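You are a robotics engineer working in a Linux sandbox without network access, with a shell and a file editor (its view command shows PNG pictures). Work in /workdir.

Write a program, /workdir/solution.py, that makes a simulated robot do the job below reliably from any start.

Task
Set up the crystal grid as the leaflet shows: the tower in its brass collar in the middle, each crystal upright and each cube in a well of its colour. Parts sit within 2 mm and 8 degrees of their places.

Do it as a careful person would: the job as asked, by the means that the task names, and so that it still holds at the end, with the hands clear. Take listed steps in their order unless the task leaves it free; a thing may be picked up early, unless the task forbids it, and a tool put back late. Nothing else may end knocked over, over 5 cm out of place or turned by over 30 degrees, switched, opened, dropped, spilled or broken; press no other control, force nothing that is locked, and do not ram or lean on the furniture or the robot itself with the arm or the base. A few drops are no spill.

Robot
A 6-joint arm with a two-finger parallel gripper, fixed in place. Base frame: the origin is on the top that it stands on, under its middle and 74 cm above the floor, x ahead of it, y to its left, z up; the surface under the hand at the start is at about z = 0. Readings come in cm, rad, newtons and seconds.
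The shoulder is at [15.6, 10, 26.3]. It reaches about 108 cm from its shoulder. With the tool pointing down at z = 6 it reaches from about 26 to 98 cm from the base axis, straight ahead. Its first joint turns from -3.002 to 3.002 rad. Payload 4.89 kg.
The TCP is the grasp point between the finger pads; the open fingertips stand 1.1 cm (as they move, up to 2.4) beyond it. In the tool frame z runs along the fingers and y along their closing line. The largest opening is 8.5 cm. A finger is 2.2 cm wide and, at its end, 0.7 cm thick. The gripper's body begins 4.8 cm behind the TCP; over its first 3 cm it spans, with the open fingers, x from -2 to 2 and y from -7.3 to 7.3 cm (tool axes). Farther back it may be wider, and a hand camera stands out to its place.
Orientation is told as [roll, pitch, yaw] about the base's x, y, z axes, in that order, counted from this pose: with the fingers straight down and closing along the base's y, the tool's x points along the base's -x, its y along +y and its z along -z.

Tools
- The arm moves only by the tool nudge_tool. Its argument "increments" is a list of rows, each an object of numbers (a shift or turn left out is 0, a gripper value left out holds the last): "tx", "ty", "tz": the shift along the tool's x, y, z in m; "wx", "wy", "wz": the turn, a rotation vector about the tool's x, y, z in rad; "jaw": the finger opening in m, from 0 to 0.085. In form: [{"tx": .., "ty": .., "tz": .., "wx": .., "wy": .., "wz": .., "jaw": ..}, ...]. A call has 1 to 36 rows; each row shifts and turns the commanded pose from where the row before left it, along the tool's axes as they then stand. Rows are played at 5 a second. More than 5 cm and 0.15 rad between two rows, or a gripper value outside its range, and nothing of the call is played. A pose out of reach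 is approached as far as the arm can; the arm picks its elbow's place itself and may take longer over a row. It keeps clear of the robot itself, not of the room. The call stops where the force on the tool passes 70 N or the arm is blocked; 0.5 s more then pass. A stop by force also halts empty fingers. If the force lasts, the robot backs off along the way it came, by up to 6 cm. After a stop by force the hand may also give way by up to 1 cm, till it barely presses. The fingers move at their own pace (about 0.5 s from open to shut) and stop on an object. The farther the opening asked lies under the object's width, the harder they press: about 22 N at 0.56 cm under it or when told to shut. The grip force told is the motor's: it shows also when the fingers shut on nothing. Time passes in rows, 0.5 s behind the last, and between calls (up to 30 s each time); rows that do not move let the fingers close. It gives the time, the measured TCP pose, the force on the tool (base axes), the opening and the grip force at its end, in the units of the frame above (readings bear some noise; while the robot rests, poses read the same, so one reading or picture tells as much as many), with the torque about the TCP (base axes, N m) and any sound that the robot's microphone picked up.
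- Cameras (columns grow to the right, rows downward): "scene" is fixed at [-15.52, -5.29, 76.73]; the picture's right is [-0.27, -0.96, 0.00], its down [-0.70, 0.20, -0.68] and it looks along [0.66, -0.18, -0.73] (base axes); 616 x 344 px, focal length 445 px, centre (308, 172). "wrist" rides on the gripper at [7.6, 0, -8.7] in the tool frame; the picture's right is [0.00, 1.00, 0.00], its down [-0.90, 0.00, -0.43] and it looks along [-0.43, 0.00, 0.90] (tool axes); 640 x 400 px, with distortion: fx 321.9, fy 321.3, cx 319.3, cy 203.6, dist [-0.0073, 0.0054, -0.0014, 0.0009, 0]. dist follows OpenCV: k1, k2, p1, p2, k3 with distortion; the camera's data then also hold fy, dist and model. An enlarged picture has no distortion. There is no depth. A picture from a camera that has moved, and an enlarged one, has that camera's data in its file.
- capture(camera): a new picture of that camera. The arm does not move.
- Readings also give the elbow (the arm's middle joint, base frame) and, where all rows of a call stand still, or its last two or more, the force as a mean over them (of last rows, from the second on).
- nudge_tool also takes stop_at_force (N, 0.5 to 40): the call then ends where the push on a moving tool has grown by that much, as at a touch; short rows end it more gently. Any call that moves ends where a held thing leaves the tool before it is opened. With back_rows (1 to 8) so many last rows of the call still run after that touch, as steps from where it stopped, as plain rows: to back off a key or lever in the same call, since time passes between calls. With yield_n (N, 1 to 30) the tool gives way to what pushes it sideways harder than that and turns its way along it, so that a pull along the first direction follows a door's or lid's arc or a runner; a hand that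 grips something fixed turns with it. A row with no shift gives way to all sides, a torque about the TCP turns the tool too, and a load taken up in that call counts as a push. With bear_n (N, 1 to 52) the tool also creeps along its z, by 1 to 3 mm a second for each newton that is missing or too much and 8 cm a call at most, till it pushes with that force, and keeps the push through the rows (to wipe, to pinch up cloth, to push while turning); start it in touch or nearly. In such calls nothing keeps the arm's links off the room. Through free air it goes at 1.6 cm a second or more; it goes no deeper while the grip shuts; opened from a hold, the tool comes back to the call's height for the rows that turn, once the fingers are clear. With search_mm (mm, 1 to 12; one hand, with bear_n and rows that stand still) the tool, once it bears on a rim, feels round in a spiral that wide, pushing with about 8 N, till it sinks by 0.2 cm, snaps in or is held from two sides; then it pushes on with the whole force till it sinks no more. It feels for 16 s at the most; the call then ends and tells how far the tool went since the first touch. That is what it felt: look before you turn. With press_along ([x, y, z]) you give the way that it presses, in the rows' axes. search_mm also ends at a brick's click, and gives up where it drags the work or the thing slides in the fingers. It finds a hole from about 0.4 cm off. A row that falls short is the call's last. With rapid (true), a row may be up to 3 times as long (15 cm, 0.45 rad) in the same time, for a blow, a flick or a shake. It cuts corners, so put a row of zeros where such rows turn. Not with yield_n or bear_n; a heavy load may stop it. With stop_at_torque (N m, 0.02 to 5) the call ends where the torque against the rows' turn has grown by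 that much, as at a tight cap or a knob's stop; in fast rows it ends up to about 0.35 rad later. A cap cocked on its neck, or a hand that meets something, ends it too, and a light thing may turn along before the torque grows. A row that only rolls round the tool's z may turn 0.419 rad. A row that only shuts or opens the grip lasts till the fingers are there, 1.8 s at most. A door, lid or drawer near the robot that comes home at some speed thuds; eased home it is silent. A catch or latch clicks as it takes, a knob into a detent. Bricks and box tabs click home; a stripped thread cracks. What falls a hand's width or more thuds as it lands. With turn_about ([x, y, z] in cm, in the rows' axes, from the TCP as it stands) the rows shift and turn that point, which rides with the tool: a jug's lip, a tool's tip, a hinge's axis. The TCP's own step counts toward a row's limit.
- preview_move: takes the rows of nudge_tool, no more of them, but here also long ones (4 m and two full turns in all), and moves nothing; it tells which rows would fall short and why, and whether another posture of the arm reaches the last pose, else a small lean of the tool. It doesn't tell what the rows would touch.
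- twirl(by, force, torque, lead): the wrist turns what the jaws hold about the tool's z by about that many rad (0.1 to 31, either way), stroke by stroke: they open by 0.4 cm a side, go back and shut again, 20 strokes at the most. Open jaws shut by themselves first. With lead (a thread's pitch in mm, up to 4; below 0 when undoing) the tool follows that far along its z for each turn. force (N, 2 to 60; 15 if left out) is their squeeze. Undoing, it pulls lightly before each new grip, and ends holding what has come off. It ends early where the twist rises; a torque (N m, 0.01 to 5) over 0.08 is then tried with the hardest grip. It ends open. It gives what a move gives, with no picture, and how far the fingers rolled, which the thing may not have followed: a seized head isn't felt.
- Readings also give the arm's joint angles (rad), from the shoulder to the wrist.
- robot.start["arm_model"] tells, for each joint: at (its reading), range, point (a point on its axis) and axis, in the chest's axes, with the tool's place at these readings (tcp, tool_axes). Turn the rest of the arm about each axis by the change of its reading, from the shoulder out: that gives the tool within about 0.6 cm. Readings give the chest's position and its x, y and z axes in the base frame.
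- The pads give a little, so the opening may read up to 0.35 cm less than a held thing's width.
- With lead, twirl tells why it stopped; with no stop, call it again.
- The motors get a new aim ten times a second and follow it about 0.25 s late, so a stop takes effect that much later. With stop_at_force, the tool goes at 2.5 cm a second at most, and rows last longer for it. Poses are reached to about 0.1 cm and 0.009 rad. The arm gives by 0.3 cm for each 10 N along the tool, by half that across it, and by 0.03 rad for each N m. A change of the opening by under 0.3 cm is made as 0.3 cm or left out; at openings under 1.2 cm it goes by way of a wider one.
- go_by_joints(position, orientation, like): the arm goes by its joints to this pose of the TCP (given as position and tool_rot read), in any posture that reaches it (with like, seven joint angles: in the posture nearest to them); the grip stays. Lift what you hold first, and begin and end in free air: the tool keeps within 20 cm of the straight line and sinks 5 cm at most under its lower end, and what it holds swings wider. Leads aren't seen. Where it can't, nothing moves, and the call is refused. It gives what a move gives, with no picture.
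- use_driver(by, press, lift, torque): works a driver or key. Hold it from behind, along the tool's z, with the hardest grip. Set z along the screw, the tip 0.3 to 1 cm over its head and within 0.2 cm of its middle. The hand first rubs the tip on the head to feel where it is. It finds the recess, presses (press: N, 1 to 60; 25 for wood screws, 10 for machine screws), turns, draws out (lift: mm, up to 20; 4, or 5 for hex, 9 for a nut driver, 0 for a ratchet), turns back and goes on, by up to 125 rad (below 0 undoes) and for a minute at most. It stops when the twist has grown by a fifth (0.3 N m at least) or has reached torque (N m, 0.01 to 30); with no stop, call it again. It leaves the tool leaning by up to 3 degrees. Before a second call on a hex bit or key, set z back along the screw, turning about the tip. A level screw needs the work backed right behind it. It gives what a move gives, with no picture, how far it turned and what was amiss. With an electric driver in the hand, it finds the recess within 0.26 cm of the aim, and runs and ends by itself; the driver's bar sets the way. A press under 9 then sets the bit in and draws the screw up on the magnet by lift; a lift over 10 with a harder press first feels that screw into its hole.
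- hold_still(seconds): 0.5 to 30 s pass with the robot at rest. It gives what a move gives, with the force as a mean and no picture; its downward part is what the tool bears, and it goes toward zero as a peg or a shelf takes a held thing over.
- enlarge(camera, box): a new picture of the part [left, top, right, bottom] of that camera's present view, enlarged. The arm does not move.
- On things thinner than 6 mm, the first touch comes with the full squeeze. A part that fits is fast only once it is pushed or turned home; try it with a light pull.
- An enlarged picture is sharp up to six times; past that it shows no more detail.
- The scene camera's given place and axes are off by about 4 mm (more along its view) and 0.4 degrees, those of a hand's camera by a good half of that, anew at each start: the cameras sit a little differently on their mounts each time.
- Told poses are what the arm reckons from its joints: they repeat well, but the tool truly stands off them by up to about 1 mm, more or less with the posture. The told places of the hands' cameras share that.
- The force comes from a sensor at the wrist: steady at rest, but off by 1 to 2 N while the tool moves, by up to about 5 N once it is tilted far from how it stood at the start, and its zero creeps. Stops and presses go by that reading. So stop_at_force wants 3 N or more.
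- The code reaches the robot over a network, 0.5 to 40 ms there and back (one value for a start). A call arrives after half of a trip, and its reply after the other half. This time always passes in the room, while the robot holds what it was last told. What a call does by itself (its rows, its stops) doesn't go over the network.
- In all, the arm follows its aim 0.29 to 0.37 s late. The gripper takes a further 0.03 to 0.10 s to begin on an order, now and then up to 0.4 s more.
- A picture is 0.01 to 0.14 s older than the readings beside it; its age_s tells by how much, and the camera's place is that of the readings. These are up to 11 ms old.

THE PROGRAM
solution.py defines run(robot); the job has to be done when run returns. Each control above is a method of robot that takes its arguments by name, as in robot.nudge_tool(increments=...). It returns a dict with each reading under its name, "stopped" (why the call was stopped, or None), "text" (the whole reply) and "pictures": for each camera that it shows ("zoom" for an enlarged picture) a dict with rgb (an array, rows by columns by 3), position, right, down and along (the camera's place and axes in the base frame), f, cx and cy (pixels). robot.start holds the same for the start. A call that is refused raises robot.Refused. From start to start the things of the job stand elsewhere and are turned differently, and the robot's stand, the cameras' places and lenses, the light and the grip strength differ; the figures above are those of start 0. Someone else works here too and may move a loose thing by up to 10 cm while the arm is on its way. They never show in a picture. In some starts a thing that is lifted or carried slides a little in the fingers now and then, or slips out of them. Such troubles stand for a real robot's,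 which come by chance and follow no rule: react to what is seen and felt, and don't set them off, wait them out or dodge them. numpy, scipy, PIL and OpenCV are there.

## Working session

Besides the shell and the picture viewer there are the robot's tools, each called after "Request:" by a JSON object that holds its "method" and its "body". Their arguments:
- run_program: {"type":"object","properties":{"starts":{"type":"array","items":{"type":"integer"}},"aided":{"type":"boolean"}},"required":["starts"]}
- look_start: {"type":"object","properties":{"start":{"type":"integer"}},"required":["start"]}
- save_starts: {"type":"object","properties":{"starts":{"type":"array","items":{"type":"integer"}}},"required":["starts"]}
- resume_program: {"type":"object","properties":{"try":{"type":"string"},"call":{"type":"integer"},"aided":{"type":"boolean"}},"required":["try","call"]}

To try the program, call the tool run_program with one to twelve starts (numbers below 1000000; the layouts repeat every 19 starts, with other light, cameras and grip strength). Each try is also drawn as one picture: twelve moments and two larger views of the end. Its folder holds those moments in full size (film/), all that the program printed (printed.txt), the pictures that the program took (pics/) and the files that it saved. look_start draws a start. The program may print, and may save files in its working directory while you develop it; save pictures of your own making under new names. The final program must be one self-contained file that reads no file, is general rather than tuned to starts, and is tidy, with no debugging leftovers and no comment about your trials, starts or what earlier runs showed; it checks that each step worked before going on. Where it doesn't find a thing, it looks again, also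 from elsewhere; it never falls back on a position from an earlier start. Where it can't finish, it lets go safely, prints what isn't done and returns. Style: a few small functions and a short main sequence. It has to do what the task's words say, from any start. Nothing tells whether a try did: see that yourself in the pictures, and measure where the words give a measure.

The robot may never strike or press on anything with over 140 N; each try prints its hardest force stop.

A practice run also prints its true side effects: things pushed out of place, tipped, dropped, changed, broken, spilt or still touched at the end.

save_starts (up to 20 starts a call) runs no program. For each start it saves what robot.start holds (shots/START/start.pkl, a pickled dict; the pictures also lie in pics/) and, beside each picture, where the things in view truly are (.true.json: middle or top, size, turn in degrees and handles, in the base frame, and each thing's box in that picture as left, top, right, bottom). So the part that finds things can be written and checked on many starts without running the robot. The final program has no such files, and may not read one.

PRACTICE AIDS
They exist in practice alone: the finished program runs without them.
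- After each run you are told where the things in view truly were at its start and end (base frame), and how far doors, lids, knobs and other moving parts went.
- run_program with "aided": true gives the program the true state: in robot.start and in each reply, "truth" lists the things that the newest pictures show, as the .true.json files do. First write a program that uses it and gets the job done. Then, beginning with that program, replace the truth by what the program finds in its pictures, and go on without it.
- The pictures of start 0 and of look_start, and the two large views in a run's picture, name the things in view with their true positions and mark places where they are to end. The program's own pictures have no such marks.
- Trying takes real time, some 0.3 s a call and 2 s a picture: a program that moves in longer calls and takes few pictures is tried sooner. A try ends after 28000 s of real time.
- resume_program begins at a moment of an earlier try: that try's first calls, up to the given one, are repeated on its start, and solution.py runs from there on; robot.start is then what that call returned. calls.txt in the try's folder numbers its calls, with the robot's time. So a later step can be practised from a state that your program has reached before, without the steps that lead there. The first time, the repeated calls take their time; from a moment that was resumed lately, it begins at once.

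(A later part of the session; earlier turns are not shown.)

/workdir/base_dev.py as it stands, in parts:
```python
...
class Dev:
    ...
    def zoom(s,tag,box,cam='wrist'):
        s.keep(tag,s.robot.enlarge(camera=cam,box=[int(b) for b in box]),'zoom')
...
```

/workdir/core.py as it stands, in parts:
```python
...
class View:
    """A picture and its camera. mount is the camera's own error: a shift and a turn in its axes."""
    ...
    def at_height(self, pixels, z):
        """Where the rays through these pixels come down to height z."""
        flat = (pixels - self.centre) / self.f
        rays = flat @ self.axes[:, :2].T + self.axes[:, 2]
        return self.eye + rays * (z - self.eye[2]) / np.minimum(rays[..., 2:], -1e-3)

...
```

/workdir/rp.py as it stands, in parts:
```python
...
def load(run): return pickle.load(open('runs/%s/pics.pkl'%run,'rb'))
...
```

Request:
{"method": "run_program", "body": {"starts": [124,125,126,127,128,129,130,131,132,135,137,138], "aided": false}}

```text
start 124: the program ran to its end; ended at 393 s after 412 calls; force stops 0; side effects: none; picture: runs/028_start124/film.png
truly, at the start (base frame, cm): brass collar middle [36.3, -21.7, 1.7], turned -106.0 degrees; white quartz tower middle [58.6, 19.4, 5.1], turned -53.0 degrees; purple crystal point middle [42.2, -17.0, 3.4], turned -133.0 degrees; pink crystal point middle [21.6, -30.6, 1.0], turned -30.0 degrees; purple crystal point middle [68.7, 17.0, 3.4], turned 148.0 degrees; pink crystal point middle [60.5, 13.1, 3.4], turned 140.0 degrees; purple crystal point middle [77.0, 18.9, 3.4], turned -78.0 degrees; pink crystal point middle [26.6, -20.9, 3.4], turned -80.0 degrees; red stone cube middle [22.8, -18.5, 2.0], turned -155.0 degrees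; orange stone cube middle [56.3, 14.4, 2.0], turned -144.0 degrees; yellow stone cube middle [62.6, 23.1, 2.0], turned -137.0 degrees; green stone cube middle [68.7, 24.9, 2.0], turned 83.0 degrees; teal stone cube middle [33.0, -8.9, 2.0], turned -111.0 degrees; blue stone cube middle [27.7, -13.6, 2.0], turned -100.0 degrees; crystal grid leaflet middle [68.2, -20.8, 13.3], turned -135.0 degrees; crystal grid plate middle [51.3, -3.9, 1.8], turned -135.0 degrees
truly, at the end (base frame, cm): brass collar middle [51.3, -3.9, 2.9], turned -75.0 degrees; white quartz tower middle [51.4, -3.8, 6.3], turned -75.0 degrees; purple crystal point middle [47.0, -8.1, 4.3], turned -135.0 degrees; pink crystal point middle [45.5, -2.3, 4.3], turned -135.0 degrees; purple crystal point middle [57.1, -5.5, 4.3], turned 105.0 degrees; pink crystal point middle [52.9, -9.7, 4.3], turned 107.0 degrees; purple crystal point middle [49.7, 1.9, 4.3], turned -133.0 degrees; pink crystal point middle [55.5, 0.3, 4.3], turned -16.0 degrees; red stone cube middle [48.7, -13.5, 3.1], turned 165.0 degrees; orange stone cube middle [58.3, -10.9, 3.1], turned -135.0 degrees; yellow stone cube middle [60.8, -1.4, 3.1], turned -165.0 degrees; green stone cube middle [53.9, 5.6, 3.1], turned 75.0 degrees; teal stone cube middle [44.3, 3.1, 3.1], turned -135.0 degrees; blue stone cube middle [41.7, -6.5, 3.1], turned -74.0 degrees; crystal grid plate middle [51.3, -3.9, 1.8], turned -135.0 degrees; crystal grid board middle [51.3, -3.9, 0.5], turned -135.0 degrees
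Looking again for the pink part: the part is no longer in the fingers.
All parts sit in their wells.

start 125: the program ran to its end; ended at 456 s after 468 calls; force stops 0; side effects: none; picture: runs/028_start125/film.png
truly, at the start (base frame, cm): brass collar middle [14.5, -42.0, 1.7], turned -180.0 degrees; white quartz tower middle [73.0, -35.4, 5.1], turned -165.0 degrees; purple crystal point middle [26.5, -38.1, 3.4], turned -14.0 degrees; pink crystal point middle [19.6, -35.9, 3.4], turned -23.0 degrees; purple crystal point middle [75.7, -29.7, 3.4], turned -132.0 degrees; pink crystal point middle [63.5, -36.5, 3.4], turned 102.0 degrees; purple crystal point middle [65.1, -23.1, 1.0], turned -88.0 degrees; pink crystal point middle [13.3, -32.5, 3.4], turned 40.0 degrees; red stone cube middle [16.9, -24.0, 1.1], turned 52.0 degrees; orange stone cube middle [60.0, -29.6, 2.0], turned 171.0 degrees; yellow stone cube middle [78.2, -39.7, 2.0], turned -95.0 degrees; green stone cube middle [80.7, -35.1, 1.6], turned 56.0 degrees; teal stone cube middle [24.2, -26.1, 2.0], turned -95.0 degrees; blue stone cube middle [8.3, -35.4, 2.0], turned 139.0 degrees
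truly, at the end (base frame, cm): brass collar middle [43.5, -39.0, 2.9], turned -120.0 degrees; white quartz tower middle [43.4, -39.1, 6.3], turned -179.0 degrees; purple crystal point middle [37.5, -39.0, 4.3], turned -2.0 degrees; pink crystal point middle [49.5, -39.0, 4.3], turned 1.0 degrees; purple crystal point middle [46.5, -44.2, 4.3], turned -178.0 degrees; pink crystal point middle [40.5, -44.2, 4.3], turned 62.0 degrees; purple crystal point middle [46.5, -33.8, 4.3], turned 58.0 degrees; pink crystal point middle [40.5, -33.8, 4.3], turned 59.0 degrees; red stone cube middle [35.0, -43.9, 3.1], turned -149.0 degrees; orange stone cube middle [43.6, -48.9, 3.1], turned 180.0 degrees; yellow stone cube middle [52.1, -44.0, 3.1], turned -120.0 degrees; green stone cube middle [52.0, -34.0, 3.1], turned -60.0 degrees; teal stone cube middle [43.5, -29.1, 3.1], turned -90.0 degrees; blue stone cube middle [34.9, -34.1, 3.1], turned 151.0 degrees; crystal grid plate middle [43.5, -39.0, 1.8], turned -180.0 degrees; crystal grid board middle [43.5, -39.0, 0.5], turned -180.0 degrees
Looking again for the brass part: the fingers did not shut on the part.
All parts sit in their wells.

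start 126: the program ran to its end; ended at 379 s after 393 calls; force stops 0; side effects: none; picture: runs/028_start126/film.png
truly, at the start (base frame, cm): brass collar middle [21.5, -36.7, 1.7], turned -62.0 degrees; white quartz tower middle [77.5, -37.0, 5.1], turned -180.0 degrees; purple crystal point middle [29.4, -32.6, 3.4], turned -142.0 degrees; pink crystal point middle [13.7, -38.0, 3.4], turned -41.0 degrees; purple crystal point middle [80.5, -30.5, 3.4], turned -146.0 degrees; pink crystal point middle [68.8, -31.4, 3.4], turned -113.0 degrees; purple crystal point middle [72.8, -37.1, 3.4], turned 13.0 degrees; pink crystal point middle [22.3, -30.2, 3.4], turned -101.0 degrees; red stone cube middle [16.2, -28.1, 2.0], turned -167.0 degrees; orange stone cube middle [76.9, -23.0, 2.0], turned -129.0 degrees; yellow stone cube middle [83.4, -35.4, 2.0], turned 16.0 degrees; green stone cube middle [82.5, -24.7, 2.0], turned -113.0 degrees; teal stone cube middle [29.9, -22.3, 2.0], turned -50.0 degrees; blue stone cube middle [11.3, -28.6, 1.6], turned 136.0 degrees
truly, at the end (base frame, cm): brass collar middle [48.5, -34.0, 2.9], turned -60.0 degrees; white quartz tower middle [48.5, -34.1, 6.3], turned -180.0 degrees; purple crystal point middle [51.5, -28.8, 4.3], turned -121.0 degrees; pink crystal point middle [45.5, -28.8, 4.3], turned 0.0 degrees; purple crystal point middle [51.5, -39.2, 4.3], turned -120.0 degrees; pink crystal point middle [54.5, -34.0, 4.3], turned -121.0 degrees; purple crystal point middle [42.6, -34.0, 4.3], turned -1.0 degrees; pink crystal point middle [45.5, -39.2, 4.3], turned -59.0 degrees; red stone cube middle [40.0, -39.0, 3.1], turned -150.0 degrees; orange stone cube middle [48.5,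 -43.9, 3.1], turned -179.0 degrees; yellow stone cube middle [57.1, -38.9, 3.1], turned -30.0 degrees; green stone cube middle [57.0, -29.0, 3.1], turned -150.0 degrees; teal stone cube middle [48.5, -24.1, 3.1], turned 0.0 degrees; blue stone cube middle [40.0, -29.1, 3.1], turned -120.0 degrees; crystal grid plate middle [48.5, -34.0, 1.8], turned -180.0 degrees; crystal grid board middle [48.5, -34.0, 0.5], turned -180.0 degrees
Looking again for the brass part: the fingers did not shut on the part.
All parts sit in their wells.

start 127: the program ran to its end; ended at 410 s after 428 calls; force stops 0; side effects: none; picture: runs/028_start127/film.png
truly, at the start (base frame, cm): brass collar middle [42.0, -45.5, 1.7], turned -90.0 degrees; white quartz tower middle [42.3, 16.0, 5.1], turned -71.0 degrees; purple crystal point middle [36.0, -35.5, 3.4], turned -90.0 degrees; pink crystal point middle [43.4, -39.0, 3.4], turned -55.0 degrees; purple crystal point middle [30.9, 15.3, 3.4], turned 113.0 degrees; pink crystal point middle [33.1, 1.5, 3.4], turned -120.0 degrees; purple crystal point middle [36.0, 20.8, 2.5], turned -72.0 degrees; pink crystal point middle [27.3, -36.1, 3.4], turned -47.0 degrees; red stone cube middle [32.6, -42.6, 2.0], turned 168.0 degrees; orange stone cube middle [36.7, 10.0, 2.0], turned -5.0 degrees; yellow stone cube middle [32.8, 8.8, 2.0], turned -124.0 degrees; green stone cube middle [26.4, 8.0, 2.0], turned 23.0 degrees; teal stone cube middle [36.8, -40.8, 2.0], turned -165.0 degrees; blue stone cube middle [38.9, -55.0, 1.1], turned -13.0 degrees; crystal grid leaflet middle [63.0, -16.5, 13.3], turned -90.0 degrees; crystal grid plate middle [39.0, -16.5, 1.8], turned -90.0 degrees
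truly, at the end (base frame, cm): brass collar middle [39.0, -16.5, 2.9], turned -90.0 degrees; white quartz tower middle [39.0, -16.5, 6.3], turned -150.0 degrees; purple crystal point middle [33.8, -13.5, 4.3], turned -91.0 degrees; pink crystal point middle [33.8, -19.5, 4.3], turned -31.0 degrees; purple crystal point middle [44.2, -13.5, 4.3], turned 88.0 degrees; pink crystal point middle [44.1, -19.5, 4.3], turned -150.0 degrees; purple crystal point middle [39.0, -22.5, 4.3], turned -152.0 degrees; pink crystal point middle [39.0, -10.5, 4.3], turned 29.0 degrees; red stone cube middle [43.9, -25.0, 3.1], turned -150.0 degrees; orange stone cube middle [48.9, -16.5, 3.1], turned 0.0 degrees; yellow stone cube middle [43.9, -7.9, 3.1], turned -121.0 degrees; green stone cube middle [34.0, -7.9, 3.1], turned -60.0 degrees; teal stone cube middle [29.1, -16.5, 3.1], turned -180.0 degrees; blue stone cube middle [34.1, -25.1, 3.1], turned -30.0 degrees; crystal grid plate middle [39.0, -16.5, 1.8], turned -90.0 degrees; crystal grid board middle [39.0, -16.5, 0.5], turned -90.0 degrees
Looking again for the blue part: the fingers did not shut on the part.
All parts sit in their wells.

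start 128: the program ran to its end; ended at 378 s after 399 calls; force stops 0; side effects: none; picture: runs/028_start128/film.png
truly, at the start (base frame, cm): brass collar middle [9.3, -41.9, 1.7], turned 97.0 degrees; white quartz tower middle [66.8, -35.0, 5.1], turned 84.0 degrees; purple crystal point middle [27.2, -42.5, 3.4], turned -11.0 degrees; pink crystal point middle [21.6, -27.1, 3.4], turned -81.0 degrees; purple crystal point middle [83.0, -31.5, 1.0], turned 179.0 degrees; pink crystal point middle [61.0, -44.8, 3.4], turned 116.0 degrees; purple crystal point middle [65.9, -42.5, 3.4], turned -87.0 degrees; pink crystal point middle [8.3, -33.5, 3.4], turned 32.0 degrees; red stone cube middle [25.9, -28.6, 2.0], turned -134.0 degrees; orange stone cube middle [60.0, -29.6, 2.0], turned 171.0 degrees; yellow stone cube middle [73.7, -40.9, 2.0], turned 180.0 degrees; green stone cube middle [76.0, -31.4, 2.0], turned -51.0 degrees; teal stone cube middle [16.9, -30.2, 2.0], turned -79.0 degrees; blue stone cube middle [16.6, -42.7, 2.0], turned 95.0 degrees; crystal grid leaflet middle [43.5, -63.0, 13.3], turned 180.0 degrees; crystal grid plate middle [43.5, -39.0, 1.8], turned -180.0 degrees
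truly, at the end (base frame, cm): brass collar middle [43.5, -39.1, 2.9], turned 120.0 degrees; white quartz tower middle [43.5, -39.1, 6.3], turned 59.0 degrees; purple crystal point middle [37.5, -39.0, 4.3], turned -1.0 degrees; pink crystal point middle [40.5, -44.2, 4.3], turned -60.0 degrees; purple crystal point middle [46.5, -44.2, 4.3], turned -1.0 degrees; pink crystal point middle [49.5, -39.0, 4.3], turned 119.0 degrees; purple crystal point middle [46.5, -33.9, 4.3], turned -120.0 degrees; pink crystal point middle [40.5, -33.8, 4.3], turned 120.0 degrees; red stone cube middle [34.9, -43.9, 3.1], turned -150.0 degrees; orange stone cube middle [43.5, -48.9, 3.1], turned -180.0 degrees; yellow stone cube middle [52.1, -44.0, 3.1], turned 150.0 degrees; green stone cube middle [52.1, -34.0, 3.1], turned -59.0 degrees; teal stone cube middle [43.5, -29.2, 3.1], turned 0.0 degrees; blue stone cube middle [34.9, -34.1, 3.1], turned 150.0 degrees; crystal grid plate middle [43.5, -39.0, 1.8], turned -180.0 degrees; crystal grid board middle [43.5, -39.0, 0.5], turned -180.0 degrees
All parts sit in their wells.

start 129: the program ran to its end; ended at 351 s after 356 calls; force stops 0; side effects: none; picture: runs/028_start129/film.png
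truly, at the start (base frame, cm): brass collar middle [20.8, -36.7, 1.7], turned 154.0 degrees; white quartz tower middle [74.4, -30.4, 5.1], turned 105.0 degrees; purple crystal point middle [32.1, -32.7, 3.4], turned 97.0 degrees; pink crystal point middle [13.6, -35.0, 3.4], turned -63.0 degrees; purple crystal point middle [83.3, -23.6, 3.4], turned -163.0 degrees; pink crystal point middle [69.0, -29.3, 3.4], turned 57.0 degrees; purple crystal point middle [78.2, -23.8, 3.4], turned 124.0 degrees; pink crystal point middle [20.0, -28.0, 3.4], turned -24.0 degrees; red stone cube middle [24.9, -28.5, 2.0], turned 163.0 degrees; orange stone cube middle [65.0, -24.6, 2.0], turned 171.0 degrees; yellow stone cube middle [76.5, -34.8, 2.0], turned 86.0 degrees; green stone cube middle [83.9, -34.6, 2.0], turned -151.0 degrees; teal stone cube middle [32.0, -24.6, 2.0], turned -156.0 degrees; blue stone cube middle [19.5, -23.1, 2.0], turned 125.0 degrees; crystal grid leaflet middle [48.5, -58.0, 13.3], turned -180.0 degrees; crystal grid plate middle [48.5, -34.0, 1.8], turned -180.0 degrees
truly, at the end (base frame, cm): brass collar middle [48.5, -34.1, 2.9], turned 179.0 degrees; white quartz tower middle [48.5, -34.1, 6.3], turned 59.0 degrees; purple crystal point middle [51.5, -39.2, 4.3], turned 121.0 degrees; pink crystal point middle [45.5, -39.2, 4.3], turned 2.0 degrees; purple crystal point middle [42.5, -34.0, 4.3], turned -180.0 degrees; pink crystal point middle [54.5, -34.0, 4.3], turned 62.0 degrees; purple crystal point middle [51.5, -28.8, 4.3], turned 120.0 degrees; pink crystal point middle [45.5, -28.8, 4.3], turned 0.0 degrees; red stone cube middle [39.9, -38.9, 3.1], turned -150.0 degrees; orange stone cube middle [48.5, -43.9, 3.1],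 turned 180.0 degrees; yellow stone cube middle [57.1, -39.0, 3.1], turned 60.0 degrees; green stone cube middle [57.1, -29.0, 3.1], turned -150.0 degrees; teal stone cube middle [48.5, -24.1, 3.1], turned 180.0 degrees; blue stone cube middle [39.9, -29.1, 3.1], turned 151.0 degrees; crystal grid plate middle [48.5, -34.0, 1.8], turned -180.0 degrees; crystal grid board middle [48.5, -34.0, 0.5], turned -180.0 degrees
All parts sit in their wells.

start 130: the program ran to its end; ended at 378 s after 397 calls; force stops 0; side effects: none; picture: runs/028_start130/film.png
truly, at the start (base frame, cm): brass collar middle [61.9, -2.5, 1.7], turned -45.0 degrees; white quartz tower middle [22.6, 35.4, 5.1], turned 9.0 degrees; purple crystal point middle [53.9, 1.0, 3.4], turned 45.0 degrees; pink crystal point middle [51.7, -4.9, 3.4], turned 79.0 degrees; purple crystal point middle [6.2, 38.2, 1.0], turned 38.0 degrees; pink crystal point middle [22.2, 24.6, 3.4], turned -60.0 degrees; purple crystal point middle [16.5, 33.4, 3.4], turned -31.0 degrees; pink crystal point middle [55.6, -8.3, 3.4], turned -131.0 degrees; red stone cube middle [58.1, 2.3, 2.0], turned 16.0 degrees; orange stone cube middle [19.4, 39.7, 2.0], turned -89.0 degrees; yellow stone cube middle [13.9, 27.5, 2.0], turned -110.0 degrees; green stone cube middle [11.0, 40.5, 1.1], turned -144.0 degrees; teal stone cube middle [45.4, -7.9, 2.0], turned 55.0 degrees; blue stone cube middle [63.8, -12.2, 1.1], turned -45.0 degrees; crystal grid leaflet middle [56.2, 32.9, 13.3], turned -45.0 degrees; crystal grid plate middle [39.2, 15.9, 1.8], turned -45.0 degrees
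truly, at the end (base frame, cm): brass collar middle [39.3, 15.9, 2.9], turned -45.0 degrees; white quartz tower middle [39.3, 15.9, 6.3], turned -45.0 degrees; purple crystal point middle [40.8, 21.7, 4.3], turned 76.0 degrees; pink crystal point middle [35.0, 20.1, 4.3], turned 135.0 degrees; purple crystal point middle [33.4, 14.3, 4.3], turned -165.0 degrees; pink crystal point middle [45.0, 17.5, 4.3], turned -105.0 degrees; purple crystal point middle [43.5, 11.7, 4.3], turned -106.0 degrees; pink crystal point middle [37.7, 10.1, 4.3], turned -106.0 degrees; red stone cube middle [48.8, 13.4, 3.1], turned -15.0 degrees; orange stone cube middle [46.3, 22.9, 3.1], turned -135.0 degrees; yellow stone cube middle [36.6, 25.5, 3.1], turned -75.0 degrees; green stone cube middle [29.7, 18.5, 3.1], turned 165.0 degrees; teal stone cube middle [32.2, 8.9, 3.1], turned 135.0 degrees; blue stone cube middle [41.8, 6.4, 3.1], turned -75.0 degrees; crystal grid plate middle [39.2, 15.9, 1.8], turned -45.0 degrees; crystal grid board middle [39.2, 15.9, 0.5], turned -45.0 degrees
All parts sit in their wells.

start 131: the program ran to its end; ended at 485 s after 495 calls; force stops 0; side effects: none; picture: runs/028_start131/film.png
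truly, at the start (base frame, cm): brass collar middle [19.5, -37.0, 1.7], turned -180.0 degrees; white quartz tower middle [82.1, -36.7, 5.1], turned -17.0 degrees; purple crystal point middle [28.2, -37.6, 3.4], turned -127.0 degrees; pink crystal point middle [25.6, -30.2, 3.4], turned 111.0 degrees; purple crystal point middle [83.7, -21.7, 3.4], turned 104.0 degrees; pink crystal point middle [69.6, -35.7, 3.4], turned -76.0 degrees; purple crystal point middle [78.8, -27.7, 3.4], turned 138.0 degrees; pink crystal point middle [14.0, -30.5, 3.4], turned -18.0 degrees; red stone cube middle [9.9, -35.7, 1.1], turned 61.0 degrees; orange stone cube middle [67.8, -23.4, 2.0], turned 143.0 degrees; yellow stone cube middle [72.0, -24.2, 2.0], turned -178.0 degrees; green stone cube middle [87.1, -29.5, 1.1], turned 161.0 degrees; blue stone cube middle [21.0, -30.4, 2.0], turned -107.0 degrees; crystal grid plate middle [48.5, -34.0, 1.8], turned -180.0 degrees; crystal grid board middle [48.5, -34.0, 0.5], turned -180.0 degrees
truly, at the end (base frame, cm): brass collar middle [48.5, -34.0, 2.9], turned -120.0 degrees; white quartz tower middle [48.5, -34.0, 6.3], turned -60.0 degrees; purple crystal point middle [42.5, -34.0, 4.3], turned -120.0 degrees; pink crystal point middle [45.5, -39.2, 4.3], turned 120.0 degrees; purple crystal point middle [51.5, -39.2, 4.3], turned 60.0 degrees; pink crystal point middle [54.5, -34.0, 4.3], turned -60.0 degrees; purple crystal point middle [51.5, -28.8, 4.3], turned 121.0 degrees; pink crystal point middle [45.5, -28.8, 4.3], turned 0.0 degrees; red stone cube middle [40.0, -38.9, 3.1], turned 119.0 degrees; orange stone cube middle [48.6, -43.9, 3.1], turned 91.0 degrees; yellow stone cube middle [57.1, -38.9, 3.1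], turned 150.0 degrees; green stone cube middle [57.0, -29.0, 3.1], turned 29.0 degrees; teal stone cube middle [48.6, -24.1, 3.1], turned 0.0 degrees; blue stone cube middle [39.9, -29.1, 3.1], turned -120.0 degrees; crystal grid plate middle [48.5, -34.0, 1.8], turned -180.0 degrees; crystal grid board middle [48.5, -34.0, 0.5], turned -180.0 degrees
Looking again for the purple part: the part is no longer in the fingers.
Looking again for the purple part: the part is no longer in the fingers.
Looking again for the yellow part: the fingers did not shut on the part.
All parts sit in their wells.

start 132: the program ran to its end; ended at 381 s after 396 calls; force stops 0; side effects: none; picture: runs/028_start132/film.png
truly, at the start (base frame, cm): brass collar middle [54.8, 4.6, 1.7], turned -45.0 degrees; white quartz tower middle [16.0, 42.0, 5.1], turned -23.0 degrees; purple crystal point middle [49.5, 13.6, 3.4], turned -165.0 degrees; pink crystal point middle [46.3, 0.6, 3.4], turned 160.0 degrees; purple crystal point middle [9.8, 38.0, 3.4], turned -105.0 degrees; pink crystal point middle [19.0, 32.0, 3.4], turned 31.0 degrees; purple crystal point middle [6.8, 50.2, 2.5], turned 150.0 degrees; pink crystal point middle [53.4, -6.4, 3.4], turned 19.0 degrees; red stone cube middle [42.7, -2.4, 2.0], turned 52.0 degrees; orange stone cube middle [-0.6, 42.6, 1.6], turned -92.0 degrees; yellow stone cube middle [9.0, 43.9, 2.0], turned 131.0 degrees; green stone cube middle [3.4, 34.4, 2.0], turned -153.0 degrees; teal stone cube middle [61.8, -2.2, 1.1], turned -45.0 degrees; blue stone cube middle [38.9, 0.0, 2.0], turned -159.0 degrees; crystal grid leaflet middle [49.1, 39.9, 13.3], turned -45.0 degrees
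truly, at the end (base frame, cm): brass collar middle [32.2, 23.0, 2.9], turned -44.0 degrees; white quartz tower middle [32.2, 23.0, 6.3], turned -44.0 degrees; purple crystal point middle [36.4, 18.7, 4.3], turned -164.0 degrees; pink crystal point middle [30.6, 17.2, 4.3], turned -164.0 degrees; purple crystal point middle [33.7, 28.8, 4.3], turned -164.0 degrees; pink crystal point middle [27.9, 27.3, 4.3], turned 16.0 degrees; purple crystal point middle [26.4, 21.4, 4.3], turned 75.0 degrees; pink crystal point middle [38.0, 24.6, 4.3], turned 14.0 degrees; red stone cube middle [41.7, 20.5, 3.1], turned 75.0 degrees; orange stone cube middle [39.2, 30.0, 3.1], turned 135.0 degrees; yellow stone cube middle [29.6, 32.6, 3.1], turned 105.0 degrees; green stone cube middle [22.6, 25.6, 3.1], turned 165.0 degrees; teal stone cube middle [25.2, 16.0, 3.1], turned 135.0 degrees; blue stone cube middle [34.8, 13.5, 3.1], turned -165.0 degrees; crystal grid plate middle [32.2, 23.0, 1.8], turned -45.0 degrees; crystal grid board middle [32.2, 23.0, 0.5], turned -45.0 degrees
All parts sit in their wells.

start 135: the program ran to its end; ended at 423 s after 436 calls; force stops 0; side effects: none; picture: runs/028_start135/film.png
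truly, at the start (base frame, cm): brass collar middle [19.5, -37.0, 1.7], turned 180.0 degrees; white quartz tower middle [89.9, -34.0, 1.6], turned 94.0 degrees; purple crystal point middle [31.1, -37.8, 3.4], turned -86.0 degrees; pink crystal point middle [26.0, -36.2, 3.4], turned 106.0 degrees; purple crystal point middle [74.3, -34.0, 3.4], turned -177.0 degrees; pink crystal point middle [65.5, -32.3, 3.4], turned 124.0 degrees; purple crystal point middle [82.8, -21.1, 3.4], turned 38.0 degrees; pink crystal point middle [25.4, -25.1, 3.4], turned -156.0 degrees; red stone cube middle [10.7, -29.8, 1.1], turned 100.0 degrees; orange stone cube middle [75.8, -26.0, 2.0], turned -113.0 degrees; yellow stone cube middle [74.9, -21.7, 2.0], turned 140.0 degrees; green stone cube middle [83.4, -25.4, 2.0], turned -172.0 degrees; teal stone cube middle [32.0, -24.6, 2.0], turned -156.0 degrees; blue stone cube middle [19.2, -25.8, 2.0], turned 61.0 degrees; crystal grid leaflet middle [48.5, -58.0, 13.3], turned 180.0 degrees
truly, at the end (base frame, cm): brass collar middle [48.5, -34.1, 2.9], turned -120.0 degrees; white quartz tower middle [48.5, -34.1, 6.3], turned 120.0 degrees; purple crystal point middle [51.5, -28.8, 4.3], turned -60.0 degrees; pink crystal point middle [45.5, -39.2, 4.3], turned 120.0 degrees; purple crystal point middle [51.5, -39.2, 4.3], turned 179.0 degrees; pink crystal point middle [54.5, -34.0, 4.3], turned 120.0 degrees; purple crystal point middle [42.5, -34.0, 4.3], turned 0.0 degrees; pink crystal point middle [45.5, -28.8, 4.3], turned -119.0 degrees; red stone cube middle [39.9, -39.0, 3.1], turned 29.0 degrees; orange stone cube middle [48.5, -43.9, 3.1], turned 180.0 degrees; yellow stone cube middle [57.0, -39.0, 3.1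], turned 150.0 degrees; green stone cube middle [57.1, -29.1, 3.1], turned -150.0 degrees; teal stone cube middle [48.5, -24.1, 3.1], turned 180.0 degrees; blue stone cube middle [39.9, -29.1, 3.1], turned 60.0 degrees; crystal grid plate middle [48.5, -34.0, 1.8], turned -180.0 degrees; crystal grid board middle [48.5, -34.0, 0.5], turned -180.0 degrees
All parts sit in their wells.

start 137: the program ran to its end; ended at 408 s after 411 calls; force stops 0; side effects: none; picture: runs/028_start137/film.png
truly, at the start (base frame, cm): brass collar middle [34.7, -18.9, 1.4], turned -137.0 degrees; white quartz tower middle [86.1, 32.5, 5.1], turned 24.0 degrees; purple crystal point middle [48.0, -8.3, 3.4], turned 153.0 degrees; pink crystal point middle [40.5, -13.1, 3.4], turned -33.0 degrees; purple crystal point middle [74.5, 42.9, 3.4], turned 21.0 degrees; pink crystal point middle [72.1, 23.3, 3.4], turned 125.0 degrees; purple crystal point middle [63.4, 33.5, 3.4], turned -136.0 degrees; pink crystal point middle [42.6, -9.2, 3.4], turned -100.0 degrees; red stone cube middle [34.8, -8.8, 2.0], turned -2.0 degrees; orange stone cube middle [77.3, 26.4, 2.0], turned -121.0 degrees; yellow stone cube middle [75.0, 32.5, 2.0], turned -122.0 degrees; green stone cube middle [62.6, 29.3, 2.0], turned -51.0 degrees
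truly, at the end (base frame, cm): brass collar middle [58.4, 10.2, 2.9], turned -75.0 degrees; white quartz tower middle [58.4, 10.2, 6.3], turned 44.0 degrees; purple crystal point middle [54.1, 6.0, 4.3], turned 164.0 degrees; pink crystal point middle [52.5, 11.8, 4.3], turned -17.0 degrees; purple crystal point middle [64.1, 8.7, 4.3], turned -17.0 degrees; pink crystal point middle [59.9, 4.4, 4.3], turned 103.0 degrees; purple crystal point middle [56.8, 16.0, 4.3], turned -135.0 degrees; pink crystal point middle [62.5, 14.5, 4.3], turned -75.0 degrees; red stone cube middle [55.8, 0.7, 3.1], turned 75.0 degrees; orange stone cube middle [65.3, 3.2, 3.1], turned -135.0 degrees; yellow stone cube middle [67.9, 12.8, 3.1], turned -165.0 degrees; green stone cube middle [60.9, 19.8, 3.1], turned -15.0 degrees; teal stone cube middle [51.3, 17.2, 3.1], turned -135.0 degrees; blue stone cube middle [48.8, 7.7, 3.1], turned -167.0 degrees; crystal grid plate middle [58.3, 10.3, 1.8], turned -135.0 degrees; crystal grid board middle [58.3, 10.3, 0.5], turned -135.0 degrees
Looking again for the white part: the part is no longer in the fingers.
All parts sit in their wells.

start 138: the program ran to its end; ended at 511 s after 502 calls; force stops 0; side effects: none; picture: runs/028_start138/film.png
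truly, at the start (base frame, cm): brass collar middle [19.5, -37.0, 1.7], turned 180.0 degrees; white quartz tower middle [73.1, -37.3, 5.1], turned 154.0 degrees; purple crystal point middle [31.4, -35.3, 3.4], turned -15.0 degrees; pink crystal point middle [18.2, -26.5, 3.4], turned 89.0 degrees; purple crystal point middle [81.5, -17.9, 1.0], turned 0.0 degrees; pink crystal point middle [65.0, -34.8, 3.4], turned 179.0 degrees; purple crystal point middle [72.5, -29.0, 3.4], turned 123.0 degrees; pink crystal point middle [9.5, -30.5, 1.0], turned 113.0 degrees; red stone cube middle [25.9, -37.4, 2.0], turned -143.0 degrees; orange stone cube middle [64.6, -21.7, 2.0], turned -164.0 degrees; yellow stone cube middle [78.3, -37.6, 2.0], turned -112.0 degrees; green stone cube middle [82.8, -35.4, 2.0], turned 39.0 degrees; teal stone cube middle [30.7, -20.1, 1.7], turned 137.0 degrees; blue stone cube middle [20.4, -21.5, 2.0], turned 71.0 degrees; crystal grid leaflet middle [48.5, -58.0, 13.3], turned 180.0 degrees; crystal grid plate middle [48.5, -34.0, 1.8], turned 180.0 degrees
truly, at the end (base frame, cm): brass collar middle [48.6, -34.0, 2.9], turned -120.0 degrees; white quartz tower middle [48.5, -34.1, 6.3], turned 119.0 degrees; purple crystal point middle [42.5, -34.0, 4.3], turned -1.0 degrees; pink crystal point middle [45.5, -28.8, 4.3], turned -179.0 degrees; purple crystal point middle [51.5, -39.2, 4.3], turned 119.0 degrees; pink crystal point middle [54.5, -34.0, 4.3], turned 179.0 degrees; purple crystal point middle [51.5, -28.8, 4.3], turned 119.0 degrees; pink crystal point middle [45.5, -39.2, 4.3], turned 59.0 degrees; red stone cube middle [39.9, -39.0, 3.1], turned -150.0 degrees; orange stone cube middle [48.5, -43.9, 3.1],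 turned -180.0 degrees; yellow stone cube middle [57.1, -39.0, 3.1], turned -120.0 degrees; green stone cube middle [57.0, -29.1, 3.1], turned 30.0 degrees; teal stone cube middle [48.5, -24.1, 3.1], turned -91.0 degrees; blue stone cube middle [40.0, -29.1, 3.1], turned 60.0 degrees; crystal grid plate middle [48.5, -34.0, 1.8], turned 180.0 degrees; crystal grid board middle [48.5, -34.0, 0.5], turned -180.0 degrees
Looking again for the purple part: the part is no longer in the fingers.
All parts sit in their wells.
```

```bash
cd /workdir && for s in 125 126 127 131; do echo == $s; grep -n hold_still runs/028_start$s/calls.txt; done; sed -n 20,60p runs/028_start125/calls.txt | tr '\n' ';'; echo; sed -n 20,60p runs/028_start126/calls.txt | tr '\n' ';'; echo; cat mont.py; grep -h -c "did not shut" runs/02[0-6]*/log.txt | tr '\n' ' '
```

```text
== 125
38:38 31.3 s hold_still
125:125 117.5 s hold_still
== 126
38:38 31.9 s hold_still
== 127
325:325 320.4 s hold_still
== 131
190:190 182.4 s hold_still
208:208 197.3 s hold_still
286:286 272.9 s hold_still
377:377 372.0 s hold_still
383:383 378.5 s hold_still
421:421 421.4 s hold_still
454:454 456.4 s hold_still
20 16.7 s preview_move;21 20.0 s nudge_tool;22 20.0 s enlarge;23 20.1 s enlarge;24 20.5 s enlarge;25 20.7 s enlarge;26 21.1 s enlarge;27 21.5 s enlarge;28 21.8 s enlarge;29 22.0 s enlarge;30 22.5 s preview_move;31 22.5 s preview_move;32 24.3 s nudge_tool;33 24.4 s enlarge;34 24.5 s enlarge;35 26.0 s nudge_tool;36 28.8 s nudge_tool;37 30.3 s nudge_tool;38 31.3 s hold_still;39 32.5 s nudge_tool;40 33.7 s nudge_tool;41 33.8 s preview_move;42 35.8 s nudge_tool;43 35.8 s enlarge;44 35.9 s enlarge;45 37.3 s preview_move;46 37.3 s preview_move;47 38.9 s nudge_tool;48 39.0 s enlarge;49 39.1 s enlarge;50 40.7 s nudge_tool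;51 43.7 s nudge_tool;52 45.5 s nudge_tool;53 45.5 s enlarge;54 45.6 s preview_move;55 48.8 s nudge_tool;56 48.9 s enlarge;57 50.4 s nudge_tool;58 50.4 s enlarge;59 51.5 s nudge_tool;60 54.2 s nudge_tool;
20 16.1 s preview_move;21 19.4 s nudge_tool;22 19.4 s enlarge;23 19.5 s enlarge;24 19.9 s enlarge;25 20.2 s enlarge;26 20.4 s enlarge;27 20.8 s enlarge;28 21.1 s enlarge;29 21.4 s enlarge;30 21.9 s preview_move;31 22.0 s preview_move;32 24.3 s nudge_tool;33 24.3 s enlarge;34 24.5 s enlarge;35 26.1 s nudge_tool;36 29.2 s nudge_tool;37 30.9 s nudge_tool;38 31.9 s hold_still;39 33.2 s nudge_tool;40 34.5 s nudge_tool;41 34.5 s preview_move;42 36.6 s nudge_tool;43 36.6 s enlarge;44 36.8 s enlarge;45 38.0 s preview_move;46 38.0 s preview_move;47 39.7 s nudge_tool;48 39.7 s enlarge;49 39.9 s enlarge;50 41.5 s nudge_tool;51 44.4 s nudge_tool;52 46.3 s nudge_tool;53 46.3 s enlarge;54 46.4 s preview_move;55 49.0 s nudge_tool;56 49.1 s enlarge;57 50.7 s nudge_tool;58 50.7 s enlarge;59 51.9 s nudge_tool;60 54.4 s nudge_tool;
import sys, cv2, numpy as np
def mont(files,out,cols=3,scale=1.0,label=True):
    ims=[]
    for f in files:
        a=cv2.imread(f) if isinstance(f,str) else f
        c=np.zeros((400,640,3),np.uint8); 
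        if a.shape[0]>400 or a.shape[1]>640:
            s=min(400/a.shape[0],640/a.shape[1]); a=cv2.resize(a,None,fx=s,fy=s,interpolation=cv2.INTER_AREA)
        c[:a.shape[0],:a.shape[1]]=a
        if label and isinstance(f,str): cv2.putText(c,f.split('/')[-1][:-4],(4,16),0,0.55,(0,255,255),1)
        ims.append(c)
    while len(ims)%cols: ims.append(ims[0]*0)
    g=np.vstack([np.hstack(ims[i:i+cols]) for i in range(0,len(ims),cols)])
    if scale!=1: g=cv2.resize(g,None,fx=scale,fy=scale,interpolation=cv2.INTER_AREA)
    cv2.imwrite(out,g)
if __name__=='__main__':
    mont(sys.argv[3:],sys.argv[1],int(sys.argv[2]))
0 0 0 0 0 0 0 1 0 0 0 0 0 0 1 0 0 0 0 0 0 0 1 0 1 0 1 1 1 0 0 0 0 0 0 1 1 1 1 0 0 1 1 0 0 1 0 0 0 0 1 1 0 0 1 0 
```

```bash
cd /workdir && P=runs/028_start; python mont.py view/m.png 3 ${P}125/pics/033_zoom.png ${P}125/pics/043_zoom.png ${P}125/pics/048_zoom.png ${P}126/pics/033_zoom.png ${P}126/pics/043_zoom.png ${P}126/pics/048_zoom.png; ls ${P}125/pics | head -60 | tr '\n' ' '; grep -h -A6 -B6 "did not shut" runs/02[0-4]*/log.txt | cut -c1-170 | grep -E "PLAN|id #|TROUBLE" | head -40
```

```text
000_scene.json 000_scene.png 000_wrist.json 000_wrist.png 003_zoom.json 003_zoom.png 007_zoom.json 007_zoom.png 010_zoom.json 010_zoom.png 014_zoom.json 014_zoom.png 015_zoom.json 015_zoom.png 016_zoom.json 016_zoom.png 017_zoom.json 017_zoom.png 018_zoom.json 018_zoom.png 019_zoom.json 019_zoom.png 020_zoom.json 020_zoom.png 021_zoom.json 021_zoom.png 025_zoom.json 025_zoom.png 026_zoom.json 026_zoom.png 027_zoom.json 027_zoom.png 028_zoom.json 028_zoom.png 029_zoom.json 029_zoom.png 030_zoom.json 030_zoom.png 031_zoom.json 031_zoom.png 032_zoom.json 032_zoom.png 036_zoom.json 036_zoom.png 037_zoom.json 037_zoom.png 048_zoom.json 048_zoom.png 049_zoom.json 049_zoom.png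 054_zoom.json 054_zoom.png 055_zoom.json 055_zoom.png 060_zoom.json 060_zoom.png 064_zoom.json 064_zoom.png 066_zoom.json 066_zoom.png  244.7 PLAN yellow [ 78.18 -39.79   2.  ] y85 t0 well [ 52.1 -44.1   3.1] cost 0.1/0.0 pick [ 78.18 -39.79   4.28] y85 t0 place [ 52.09 -44.07   5.38] y60 t0 open 3.80000
 247.6    id #101 yellow [ 78.2 -39.8   2. ] -> yellow [ 78.18 -39.81   2.01] y-5 t0 2.2:9/0.93
 253.3 TROUBLE the fingers did not shut on the part
 259.4    id #103 yellow [ 74.7 -35.8   2.4] -> yellow [ 74.75 -35.71   2.01] y80 t0 2.2:10/0.93
 259.4 PLAN blue [  8.22 -35.54   2.01] y49 t0 well [ 34.9 -34.2   3.1] cost 1.4/0.5 pick [  8.47 -35.76   4.47] y139 t12 top[-0.2  0.1 -1. ] place [ 35.21 -34.36   5.56]
 263.5    id #105 blue [  8.2 -35.5   2. ] -> blue [  8.28 -35.48   2.01] y49 t0 2.2:10/0.94
 254.0 PLAN blue [ 20.84 -30.49   2.01] y73 t0 well [ 39.9 -29.1   3.1] cost 0.4/0.0 pick [ 20.84 -30.49   4.29] y-17 t0 place [ 39.89 -29.07   5.38] y-30 t0 open 3.80000
 257.2    id #99 blue [ 20.8 -30.5   2. ] -> blue [ 20.86 -30.43   2.02] y73 t0 2.2:8/0.93
 262.9 TROUBLE the fingers did not shut on the part
 270.0    id #101 blue [ 27.2 -35.4   2.4] -> blue [ 27.21 -35.52   2.01] y69 t0 2.2:9/0.93
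 270.0 PLAN blue [ 27.21 -35.52   2.01] y69 t0 well [ 39.9 -29.1   3.1] cost 0.3/0.0 pick [ 27.21 -35.52   4.29] y69 t0 place [ 39.89 -29.07   5.38] y60 t0 open 3.8000000
 272.4    id #103 blue [ 27.2 -35.5   2. ] -> blue [ 27.21 -35.52   2.02] y70 t0 2.2:8/0.94
 240.5 PLAN yellow [32.93  8.81  2.01] y55 t0 well [44.1 -8.   3.1] cost 2.5/1.8 pick [33.11  9.08  4.46] y-125 t12 top[-0.1 -0.2 -1. ] place [44.23 -7.69  5.56] y-120 t1
 243.3    id #93 yellow [32.9  8.8  2. ] -> yellow [32.88  8.85  2.  ] y55 t0 2.2:8/0.94
 249.5 TROUBLE the fingers did not shut on the part
 257.3    id #95 yellow [30.2 16.3  2.4] -> yellow [30.23 16.39  2.01] y38 t0 2.2:10/0.92
 257.3    id #96 white [17.7  5.5  1.5] -> None None 8.4:-3/0.22 1.6:-5/0.18 4.9:-1/0.22 2.2:-0/0.33
 257.3 PLAN orange [36.82 10.01  2.01] y85 t0 well [ 49.  -16.6   3.1] cost 0.2/0.0 pick [36.82 10.01  4.29] y175 t0 place [ 49.01 -16.55   5.39] y180 t0 open 3.800000000
 261.0    id #98 orange [36.8 10.   2. ] -> orange [36.88 10.08  2.02] y85 t0 2.2:9/0.94
 434.6    id #156 blue [ 36.6 -16.    1.1] -> blue [ 36.6  -15.98   1.12] y60 t0 2.2:9/0.94
 434.6 PLAN red [ 22.14 -29.18   2.01] y69 t0 well [ 40.  -38.9   3.1] cost 0.3/0.0 pick [ 22.14 -29.18   4.29] y159 t0 place [ 39.95 -38.87   5.42] y-150 t0 open 3.80000
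 437.0    id #158 red [ 22.1 -29.2   2. ] -> red [ 22.18 -29.1    2.02] y69 t0 2.2:9/0.94
 443.0 TROUBLE the fingers did not shut on the part
 448.8    id #160 pink [ 15.7 -25.8   2.4] -> red [ 15.61 -26.     2.01] y78 t0 4.9:1/0.46 1.6:-4/0.36 8.4:-1/0.49 2.2:12/0.92
 448.8 PLAN orange [ 74.13 -20.12   1.7 ] y143 t30 top[-0.   0.5  0.9] well [ 48.5 -43.8   3.1] cost 1.5/1.3 pick [ 74.13 -18.96   3.66] y-37 t30 top[ 0.  -0.5 -0.9] plac
 454.5    id #162 orange [ 74.1 -20.1   1.7] -> orange [ 74.03 -20.05   1.65] y143 t30 top[-0.   0.5  0.9] 2.2:7/0.94
 204.8 PLAN teal [40.04  5.27  1.99] y69 t0 well [51.4 17.3  3.1] cost 0.3/0.0 pick [40.05  5.27  4.27] y159 t0 place [51.38 17.29  5.39] y135 t0 open 3.8000000000000003
 207.3    id #78 teal [40.   5.3  2. ] -> teal [40.09  5.27  2.  ] y69 t0 2.2:9/0.91
 213.7 TROUBLE the fingers did not shut on the part
 220.8    id #80 teal [43.2 -1.6  2.4] -> teal [43.15 -1.73  2.  ] y61 t0 2.2:10/0.88
 220.8 PLAN green [62.67 29.36  2.  ] y39 t0 well [60.9 19.9  3.1] cost 0.2/0.0 pick [62.67 29.36  4.28] y-51 t0 place [60.94 19.86  5.39] y-15 t0 open 3.8000000000000003
 224.2    id #82 green [62.7 29.4  2. ] -> green [62.58 29.42  2.01] y39 t0 2.2:9/0.92
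 297.7 PLAN orange [ 76.87 -22.87   2.01] y50 t0 well [ 48.4 -43.7   3.1] cost 0.3/0.0 pick [ 76.87 -22.87   4.29] y-130 t0 place [ 48.36 -43.74   5.39] y180 t0 open 3.80
 300.5    id #117 orange [ 76.9 -22.9   2. ] -> orange [ 76.83 -22.82   2.01] y50 t0 2.2:9/0.93
 306.7 TROUBLE the fingers did not shut on the part
 312.9    id #119 pink [ 77.1 -32.    2.4] -> orange [ 77.34 -31.86   2.01] y60 t0 4.9:1/0.52 1.6:-1/0.37 8.4:-2/0.41 2.2:10/0.93
 312.9 PLAN red [ 16.08 -27.95   2.01] y13 t0 well [ 39.8 -38.8   3.1] cost 2.2/1.5 pick [ 16.09 -27.95   4.28] y103 t0 place [ 39.81 -38.75   5.39] y120 t0 open 3.1
 320.7    id #121 red [ 16.1 -28.    2. ] -> red [ 16.2  -27.96   2.02] y12 t0 2.2:8/0.93
 675.7    id #256 purple [ 41.5 -33.4   4.2] -> purple [ 41.6  -33.34   5.19] y-0 t11 4.9:4/0.72 1.6:-0/0.32 8.4:1/0.39 2.2:2/0.46
 675.7 PLAN orange [ 65.04 -24.65   2.  ] y81 t0 well [ 48.5 -43.9   3.1] cost 0.3/0.0 pick [ 65.04 -24.65   4.28] y171 t0 place [ 48.47 -43.94   5.38] y-179 t0 open 3.80[ WARN:0@0.008] global loadsave.cpp:275 findDecoder imread_('runs/028_start125/pics/033_zoom.png'): can't open/read file: check file path/integrity
Traceback (most recent call last):
  File "/workdir/mont.py", line 17, in <module>
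    mont(sys.argv[3:],sys.argv[1],int(sys.argv[2]))
    ~~~~^^^^^^^^^^^^^^^^^^^^^^^^^^^^^^^^^^^^^^^^^^^
  File "/workdir/mont.py", line 7, in mont
    if a.shape[0]>400 or a.shape[1]>640:
       ^^^^^^^
AttributeError: 'NoneType' object has no attribute 'shape'
```

View /workdir/view/m.png

```text
The path /workdir/view/m.png does not exist. Please provide a valid path.
```

```bash
cd /workdir && P=runs/028_start; ls ${P}126/pics | grep png | sed -n 22,32p | tr '\n' ' '; ls ${P}127/pics | grep png | awk -F_ '$1>350 && $1<420' | tr '\n' ' '; python mont.py view/m.png 3 ${P}125/pics/036_zoom.png ${P}125/pics/048_zoom.png ${P}125/pics/054_zoom.png ${P}126/pics/036_zoom.png ${P}126/pics/048_zoom.png ${P}126/pics/054_zoom.png; cat ${P}125/pics/036_zoom.json | head -c 600
```

```text
036_zoom.png 037_zoom.png 049_zoom.png 050_zoom.png 054_zoom.png 055_zoom.png 060_zoom.png 063_zoom.png 066_zoom.png 073_zoom.png 074_zoom.png 352_zoom.png 353_zoom.png 357_zoom.png 358_zoom.png 368_zoom.png 369_zoom.png 373_zoom.png 374_zoom.png 379_zoom.png 382_zoom.png 388_zoom.png 389_zoom.png 393_zoom.png 394_zoom.png 399_zoom.png 402_zoom.png 408_zoom.png 409_zoom.png 413_zoom.png 414_zoom.png 419_zoom.png {"position": [20.88, -45.87, 21.67], "right": [-0.5024, -0.8647, 0.0008], "down": [-0.7806, 0.4539, 0.4298], "along": [-0.372, 0.2153, -0.9029], "f": 317.8, "cx": 320.1, "cy": 201.2, "age_s": 0.024}[ WARN:0@0.040] global loadsave.cpp:275 findDecoder imread_('runs/028_start126/pics/048_zoom.png'): can't open/read file: check file path/integrity
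Traceback (most recent call last):
  File "/workdir/mont.py", line 17, in <module>
    mont(sys.argv[3:],sys.argv[1],int(sys.argv[2]))
    ~~~~^^^^^^^^^^^^^^^^^^^^^^^^^^^^^^^^^^^^^^^^^^^
  File "/workdir/mont.py", line 7, in mont
    if a.shape[0]>400 or a.shape[1]>640:
       ^^^^^^^
AttributeError: 'NoneType' object has no attribute 'shape'
```

View /workdir/view/m.png

```text
The path /workdir/view/m.png does not exist. Please provide a valid path.
```

```bash
cd /workdir && P=runs/028_start; python mont.py view/m.png 3 ${P}125/pics/036_zoom.png ${P}125/pics/048_zoom.png ${P}125/pics/054_zoom.png ${P}126/pics/036_zoom.png ${P}126/pics/049_zoom.png ${P}126/pics/054_zoom.png
cat > t_mv.py <<'E'
import sys,json,cv2,numpy as np
from core import *
def V(f):
    d=json.load(open(f+'.json')); d['rgb']=cv2.imread(f+'.png')[...,::-1]; return View(d)
for s,ns in ((125,(37,49,55)),(126,(37,50,55))):
    for n in ns:
        v=V('runs/028_start%d/pics/%03d_zoom'%(s,n)); print(s,n,v.at_height(v.size/2,1.7).round(1))
E
python t_mv.py
```

```text
125 37 [ 14.5 -42.2   1.7]
125 49 [ 23.4 -46.1   1.7]
125 55 [ 23.4 -46.2   1.7]
126 37 [ 21.9 -36.7   1.7]
126 50 [ 31.  -40.1   1.7]
126 55 [ 30.6 -40.2   1.7]
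```

View /workdir/view/m.png

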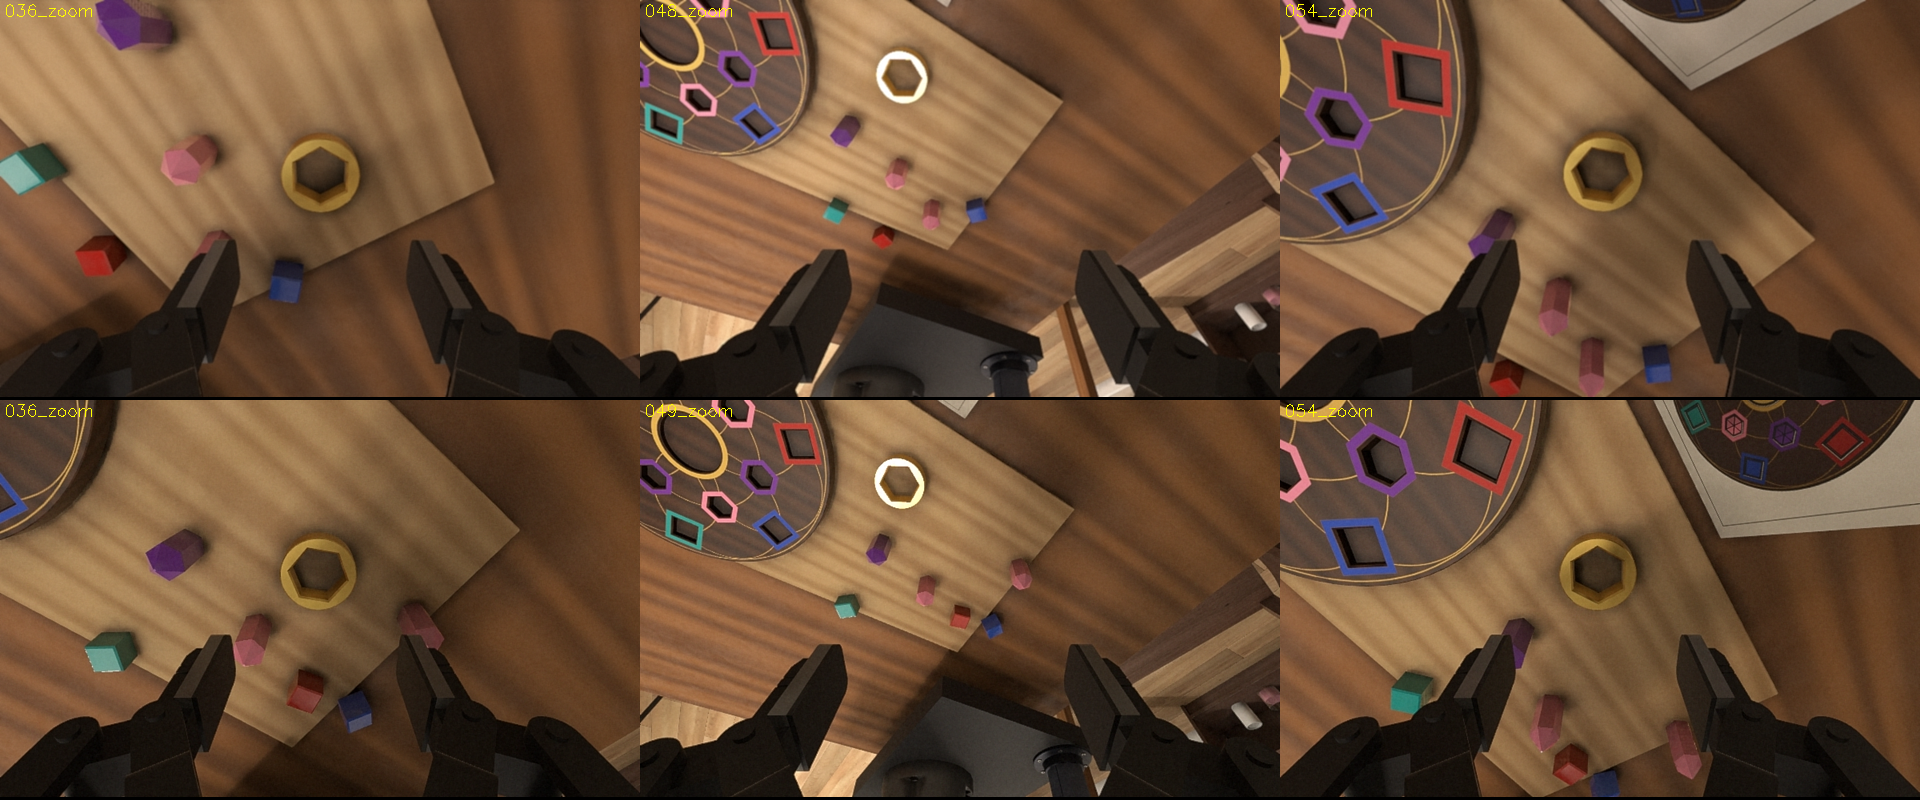

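```bash
cd /workdir && cat > t_mv.py <<'E'
import sys,json,cv2,glob,numpy as np
from core import *
def V(f):
    d=json.load(open(f+'.json')); d['rgb']=cv2.imread(f+'.png')[...,::-1]; return View(d)
def pics(run):
    c=[l.split() for l in open(run+'/calls.txt')]
    e=[int(l[0]) for l in c if l[3]=='enlarge']; f=sorted(x[:-4] for x in glob.glob(run+'/pics/*zoom.png')); assert len(e)==len(f)
    return dict(zip(e,f))
if __name__=='__main__':
  for a in sys.argv[1:]:
    r,n=a.split(':'); n=int(n); P=pics('runs/'+r)
    for k in [k for k in P if k<n][-2:]+[k for k in P if k>n][:3]:
        v=V(P[k]); print(r,k,P[k][-8:],'f %.0f'%v.f,v.at_height(v.size/2,1.7).round(1))
E
python t_mv.py 028_start127:325 028_start131:286 028_start131:377
```

```text
028_start127 320 357_zoom f 318 [ 38.5 -56.3   1.7]
028_start127 321 358_zoom f 930 [ 38.8 -54.7   1.7]
028_start127 330 368_zoom f 318 [ 45.1 -58.8   1.7]
028_start127 331 369_zoom f 1499 [ 32.1 -55.6   1.7]
028_start127 335 373_zoom f 318 [ 33.6 -55.9   1.7]
028_start131 281 313_zoom f 318 [ 72.  -26.2   1.7]
028_start131 282 314_zoom f 929 [ 71.9 -24.2   1.7]
028_start131 291 324_zoom f 318 [ 70.2 -31.3   1.7]
028_start131 292 325_zoom f 1574 [ 78.4 -25.1   1.7]
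028_start131 296 329_zoom f 318 [ 19.2 -29.8   1.7]
028_start131 372 410_zoom f 318 [ 80.  -27.    1.7]
028_start131 373 411_zoom f 943 [ 78.8 -28.2   1.7]
028_start131 378 416_zoom f 318 [ 22.4 -39.1   1.7]
028_start131 379 417_zoom f 950 [ 20.9 -41.7   1.7]
028_start131 380 418_zoom f 624 [ 18.8 -48.4   1.7]
```

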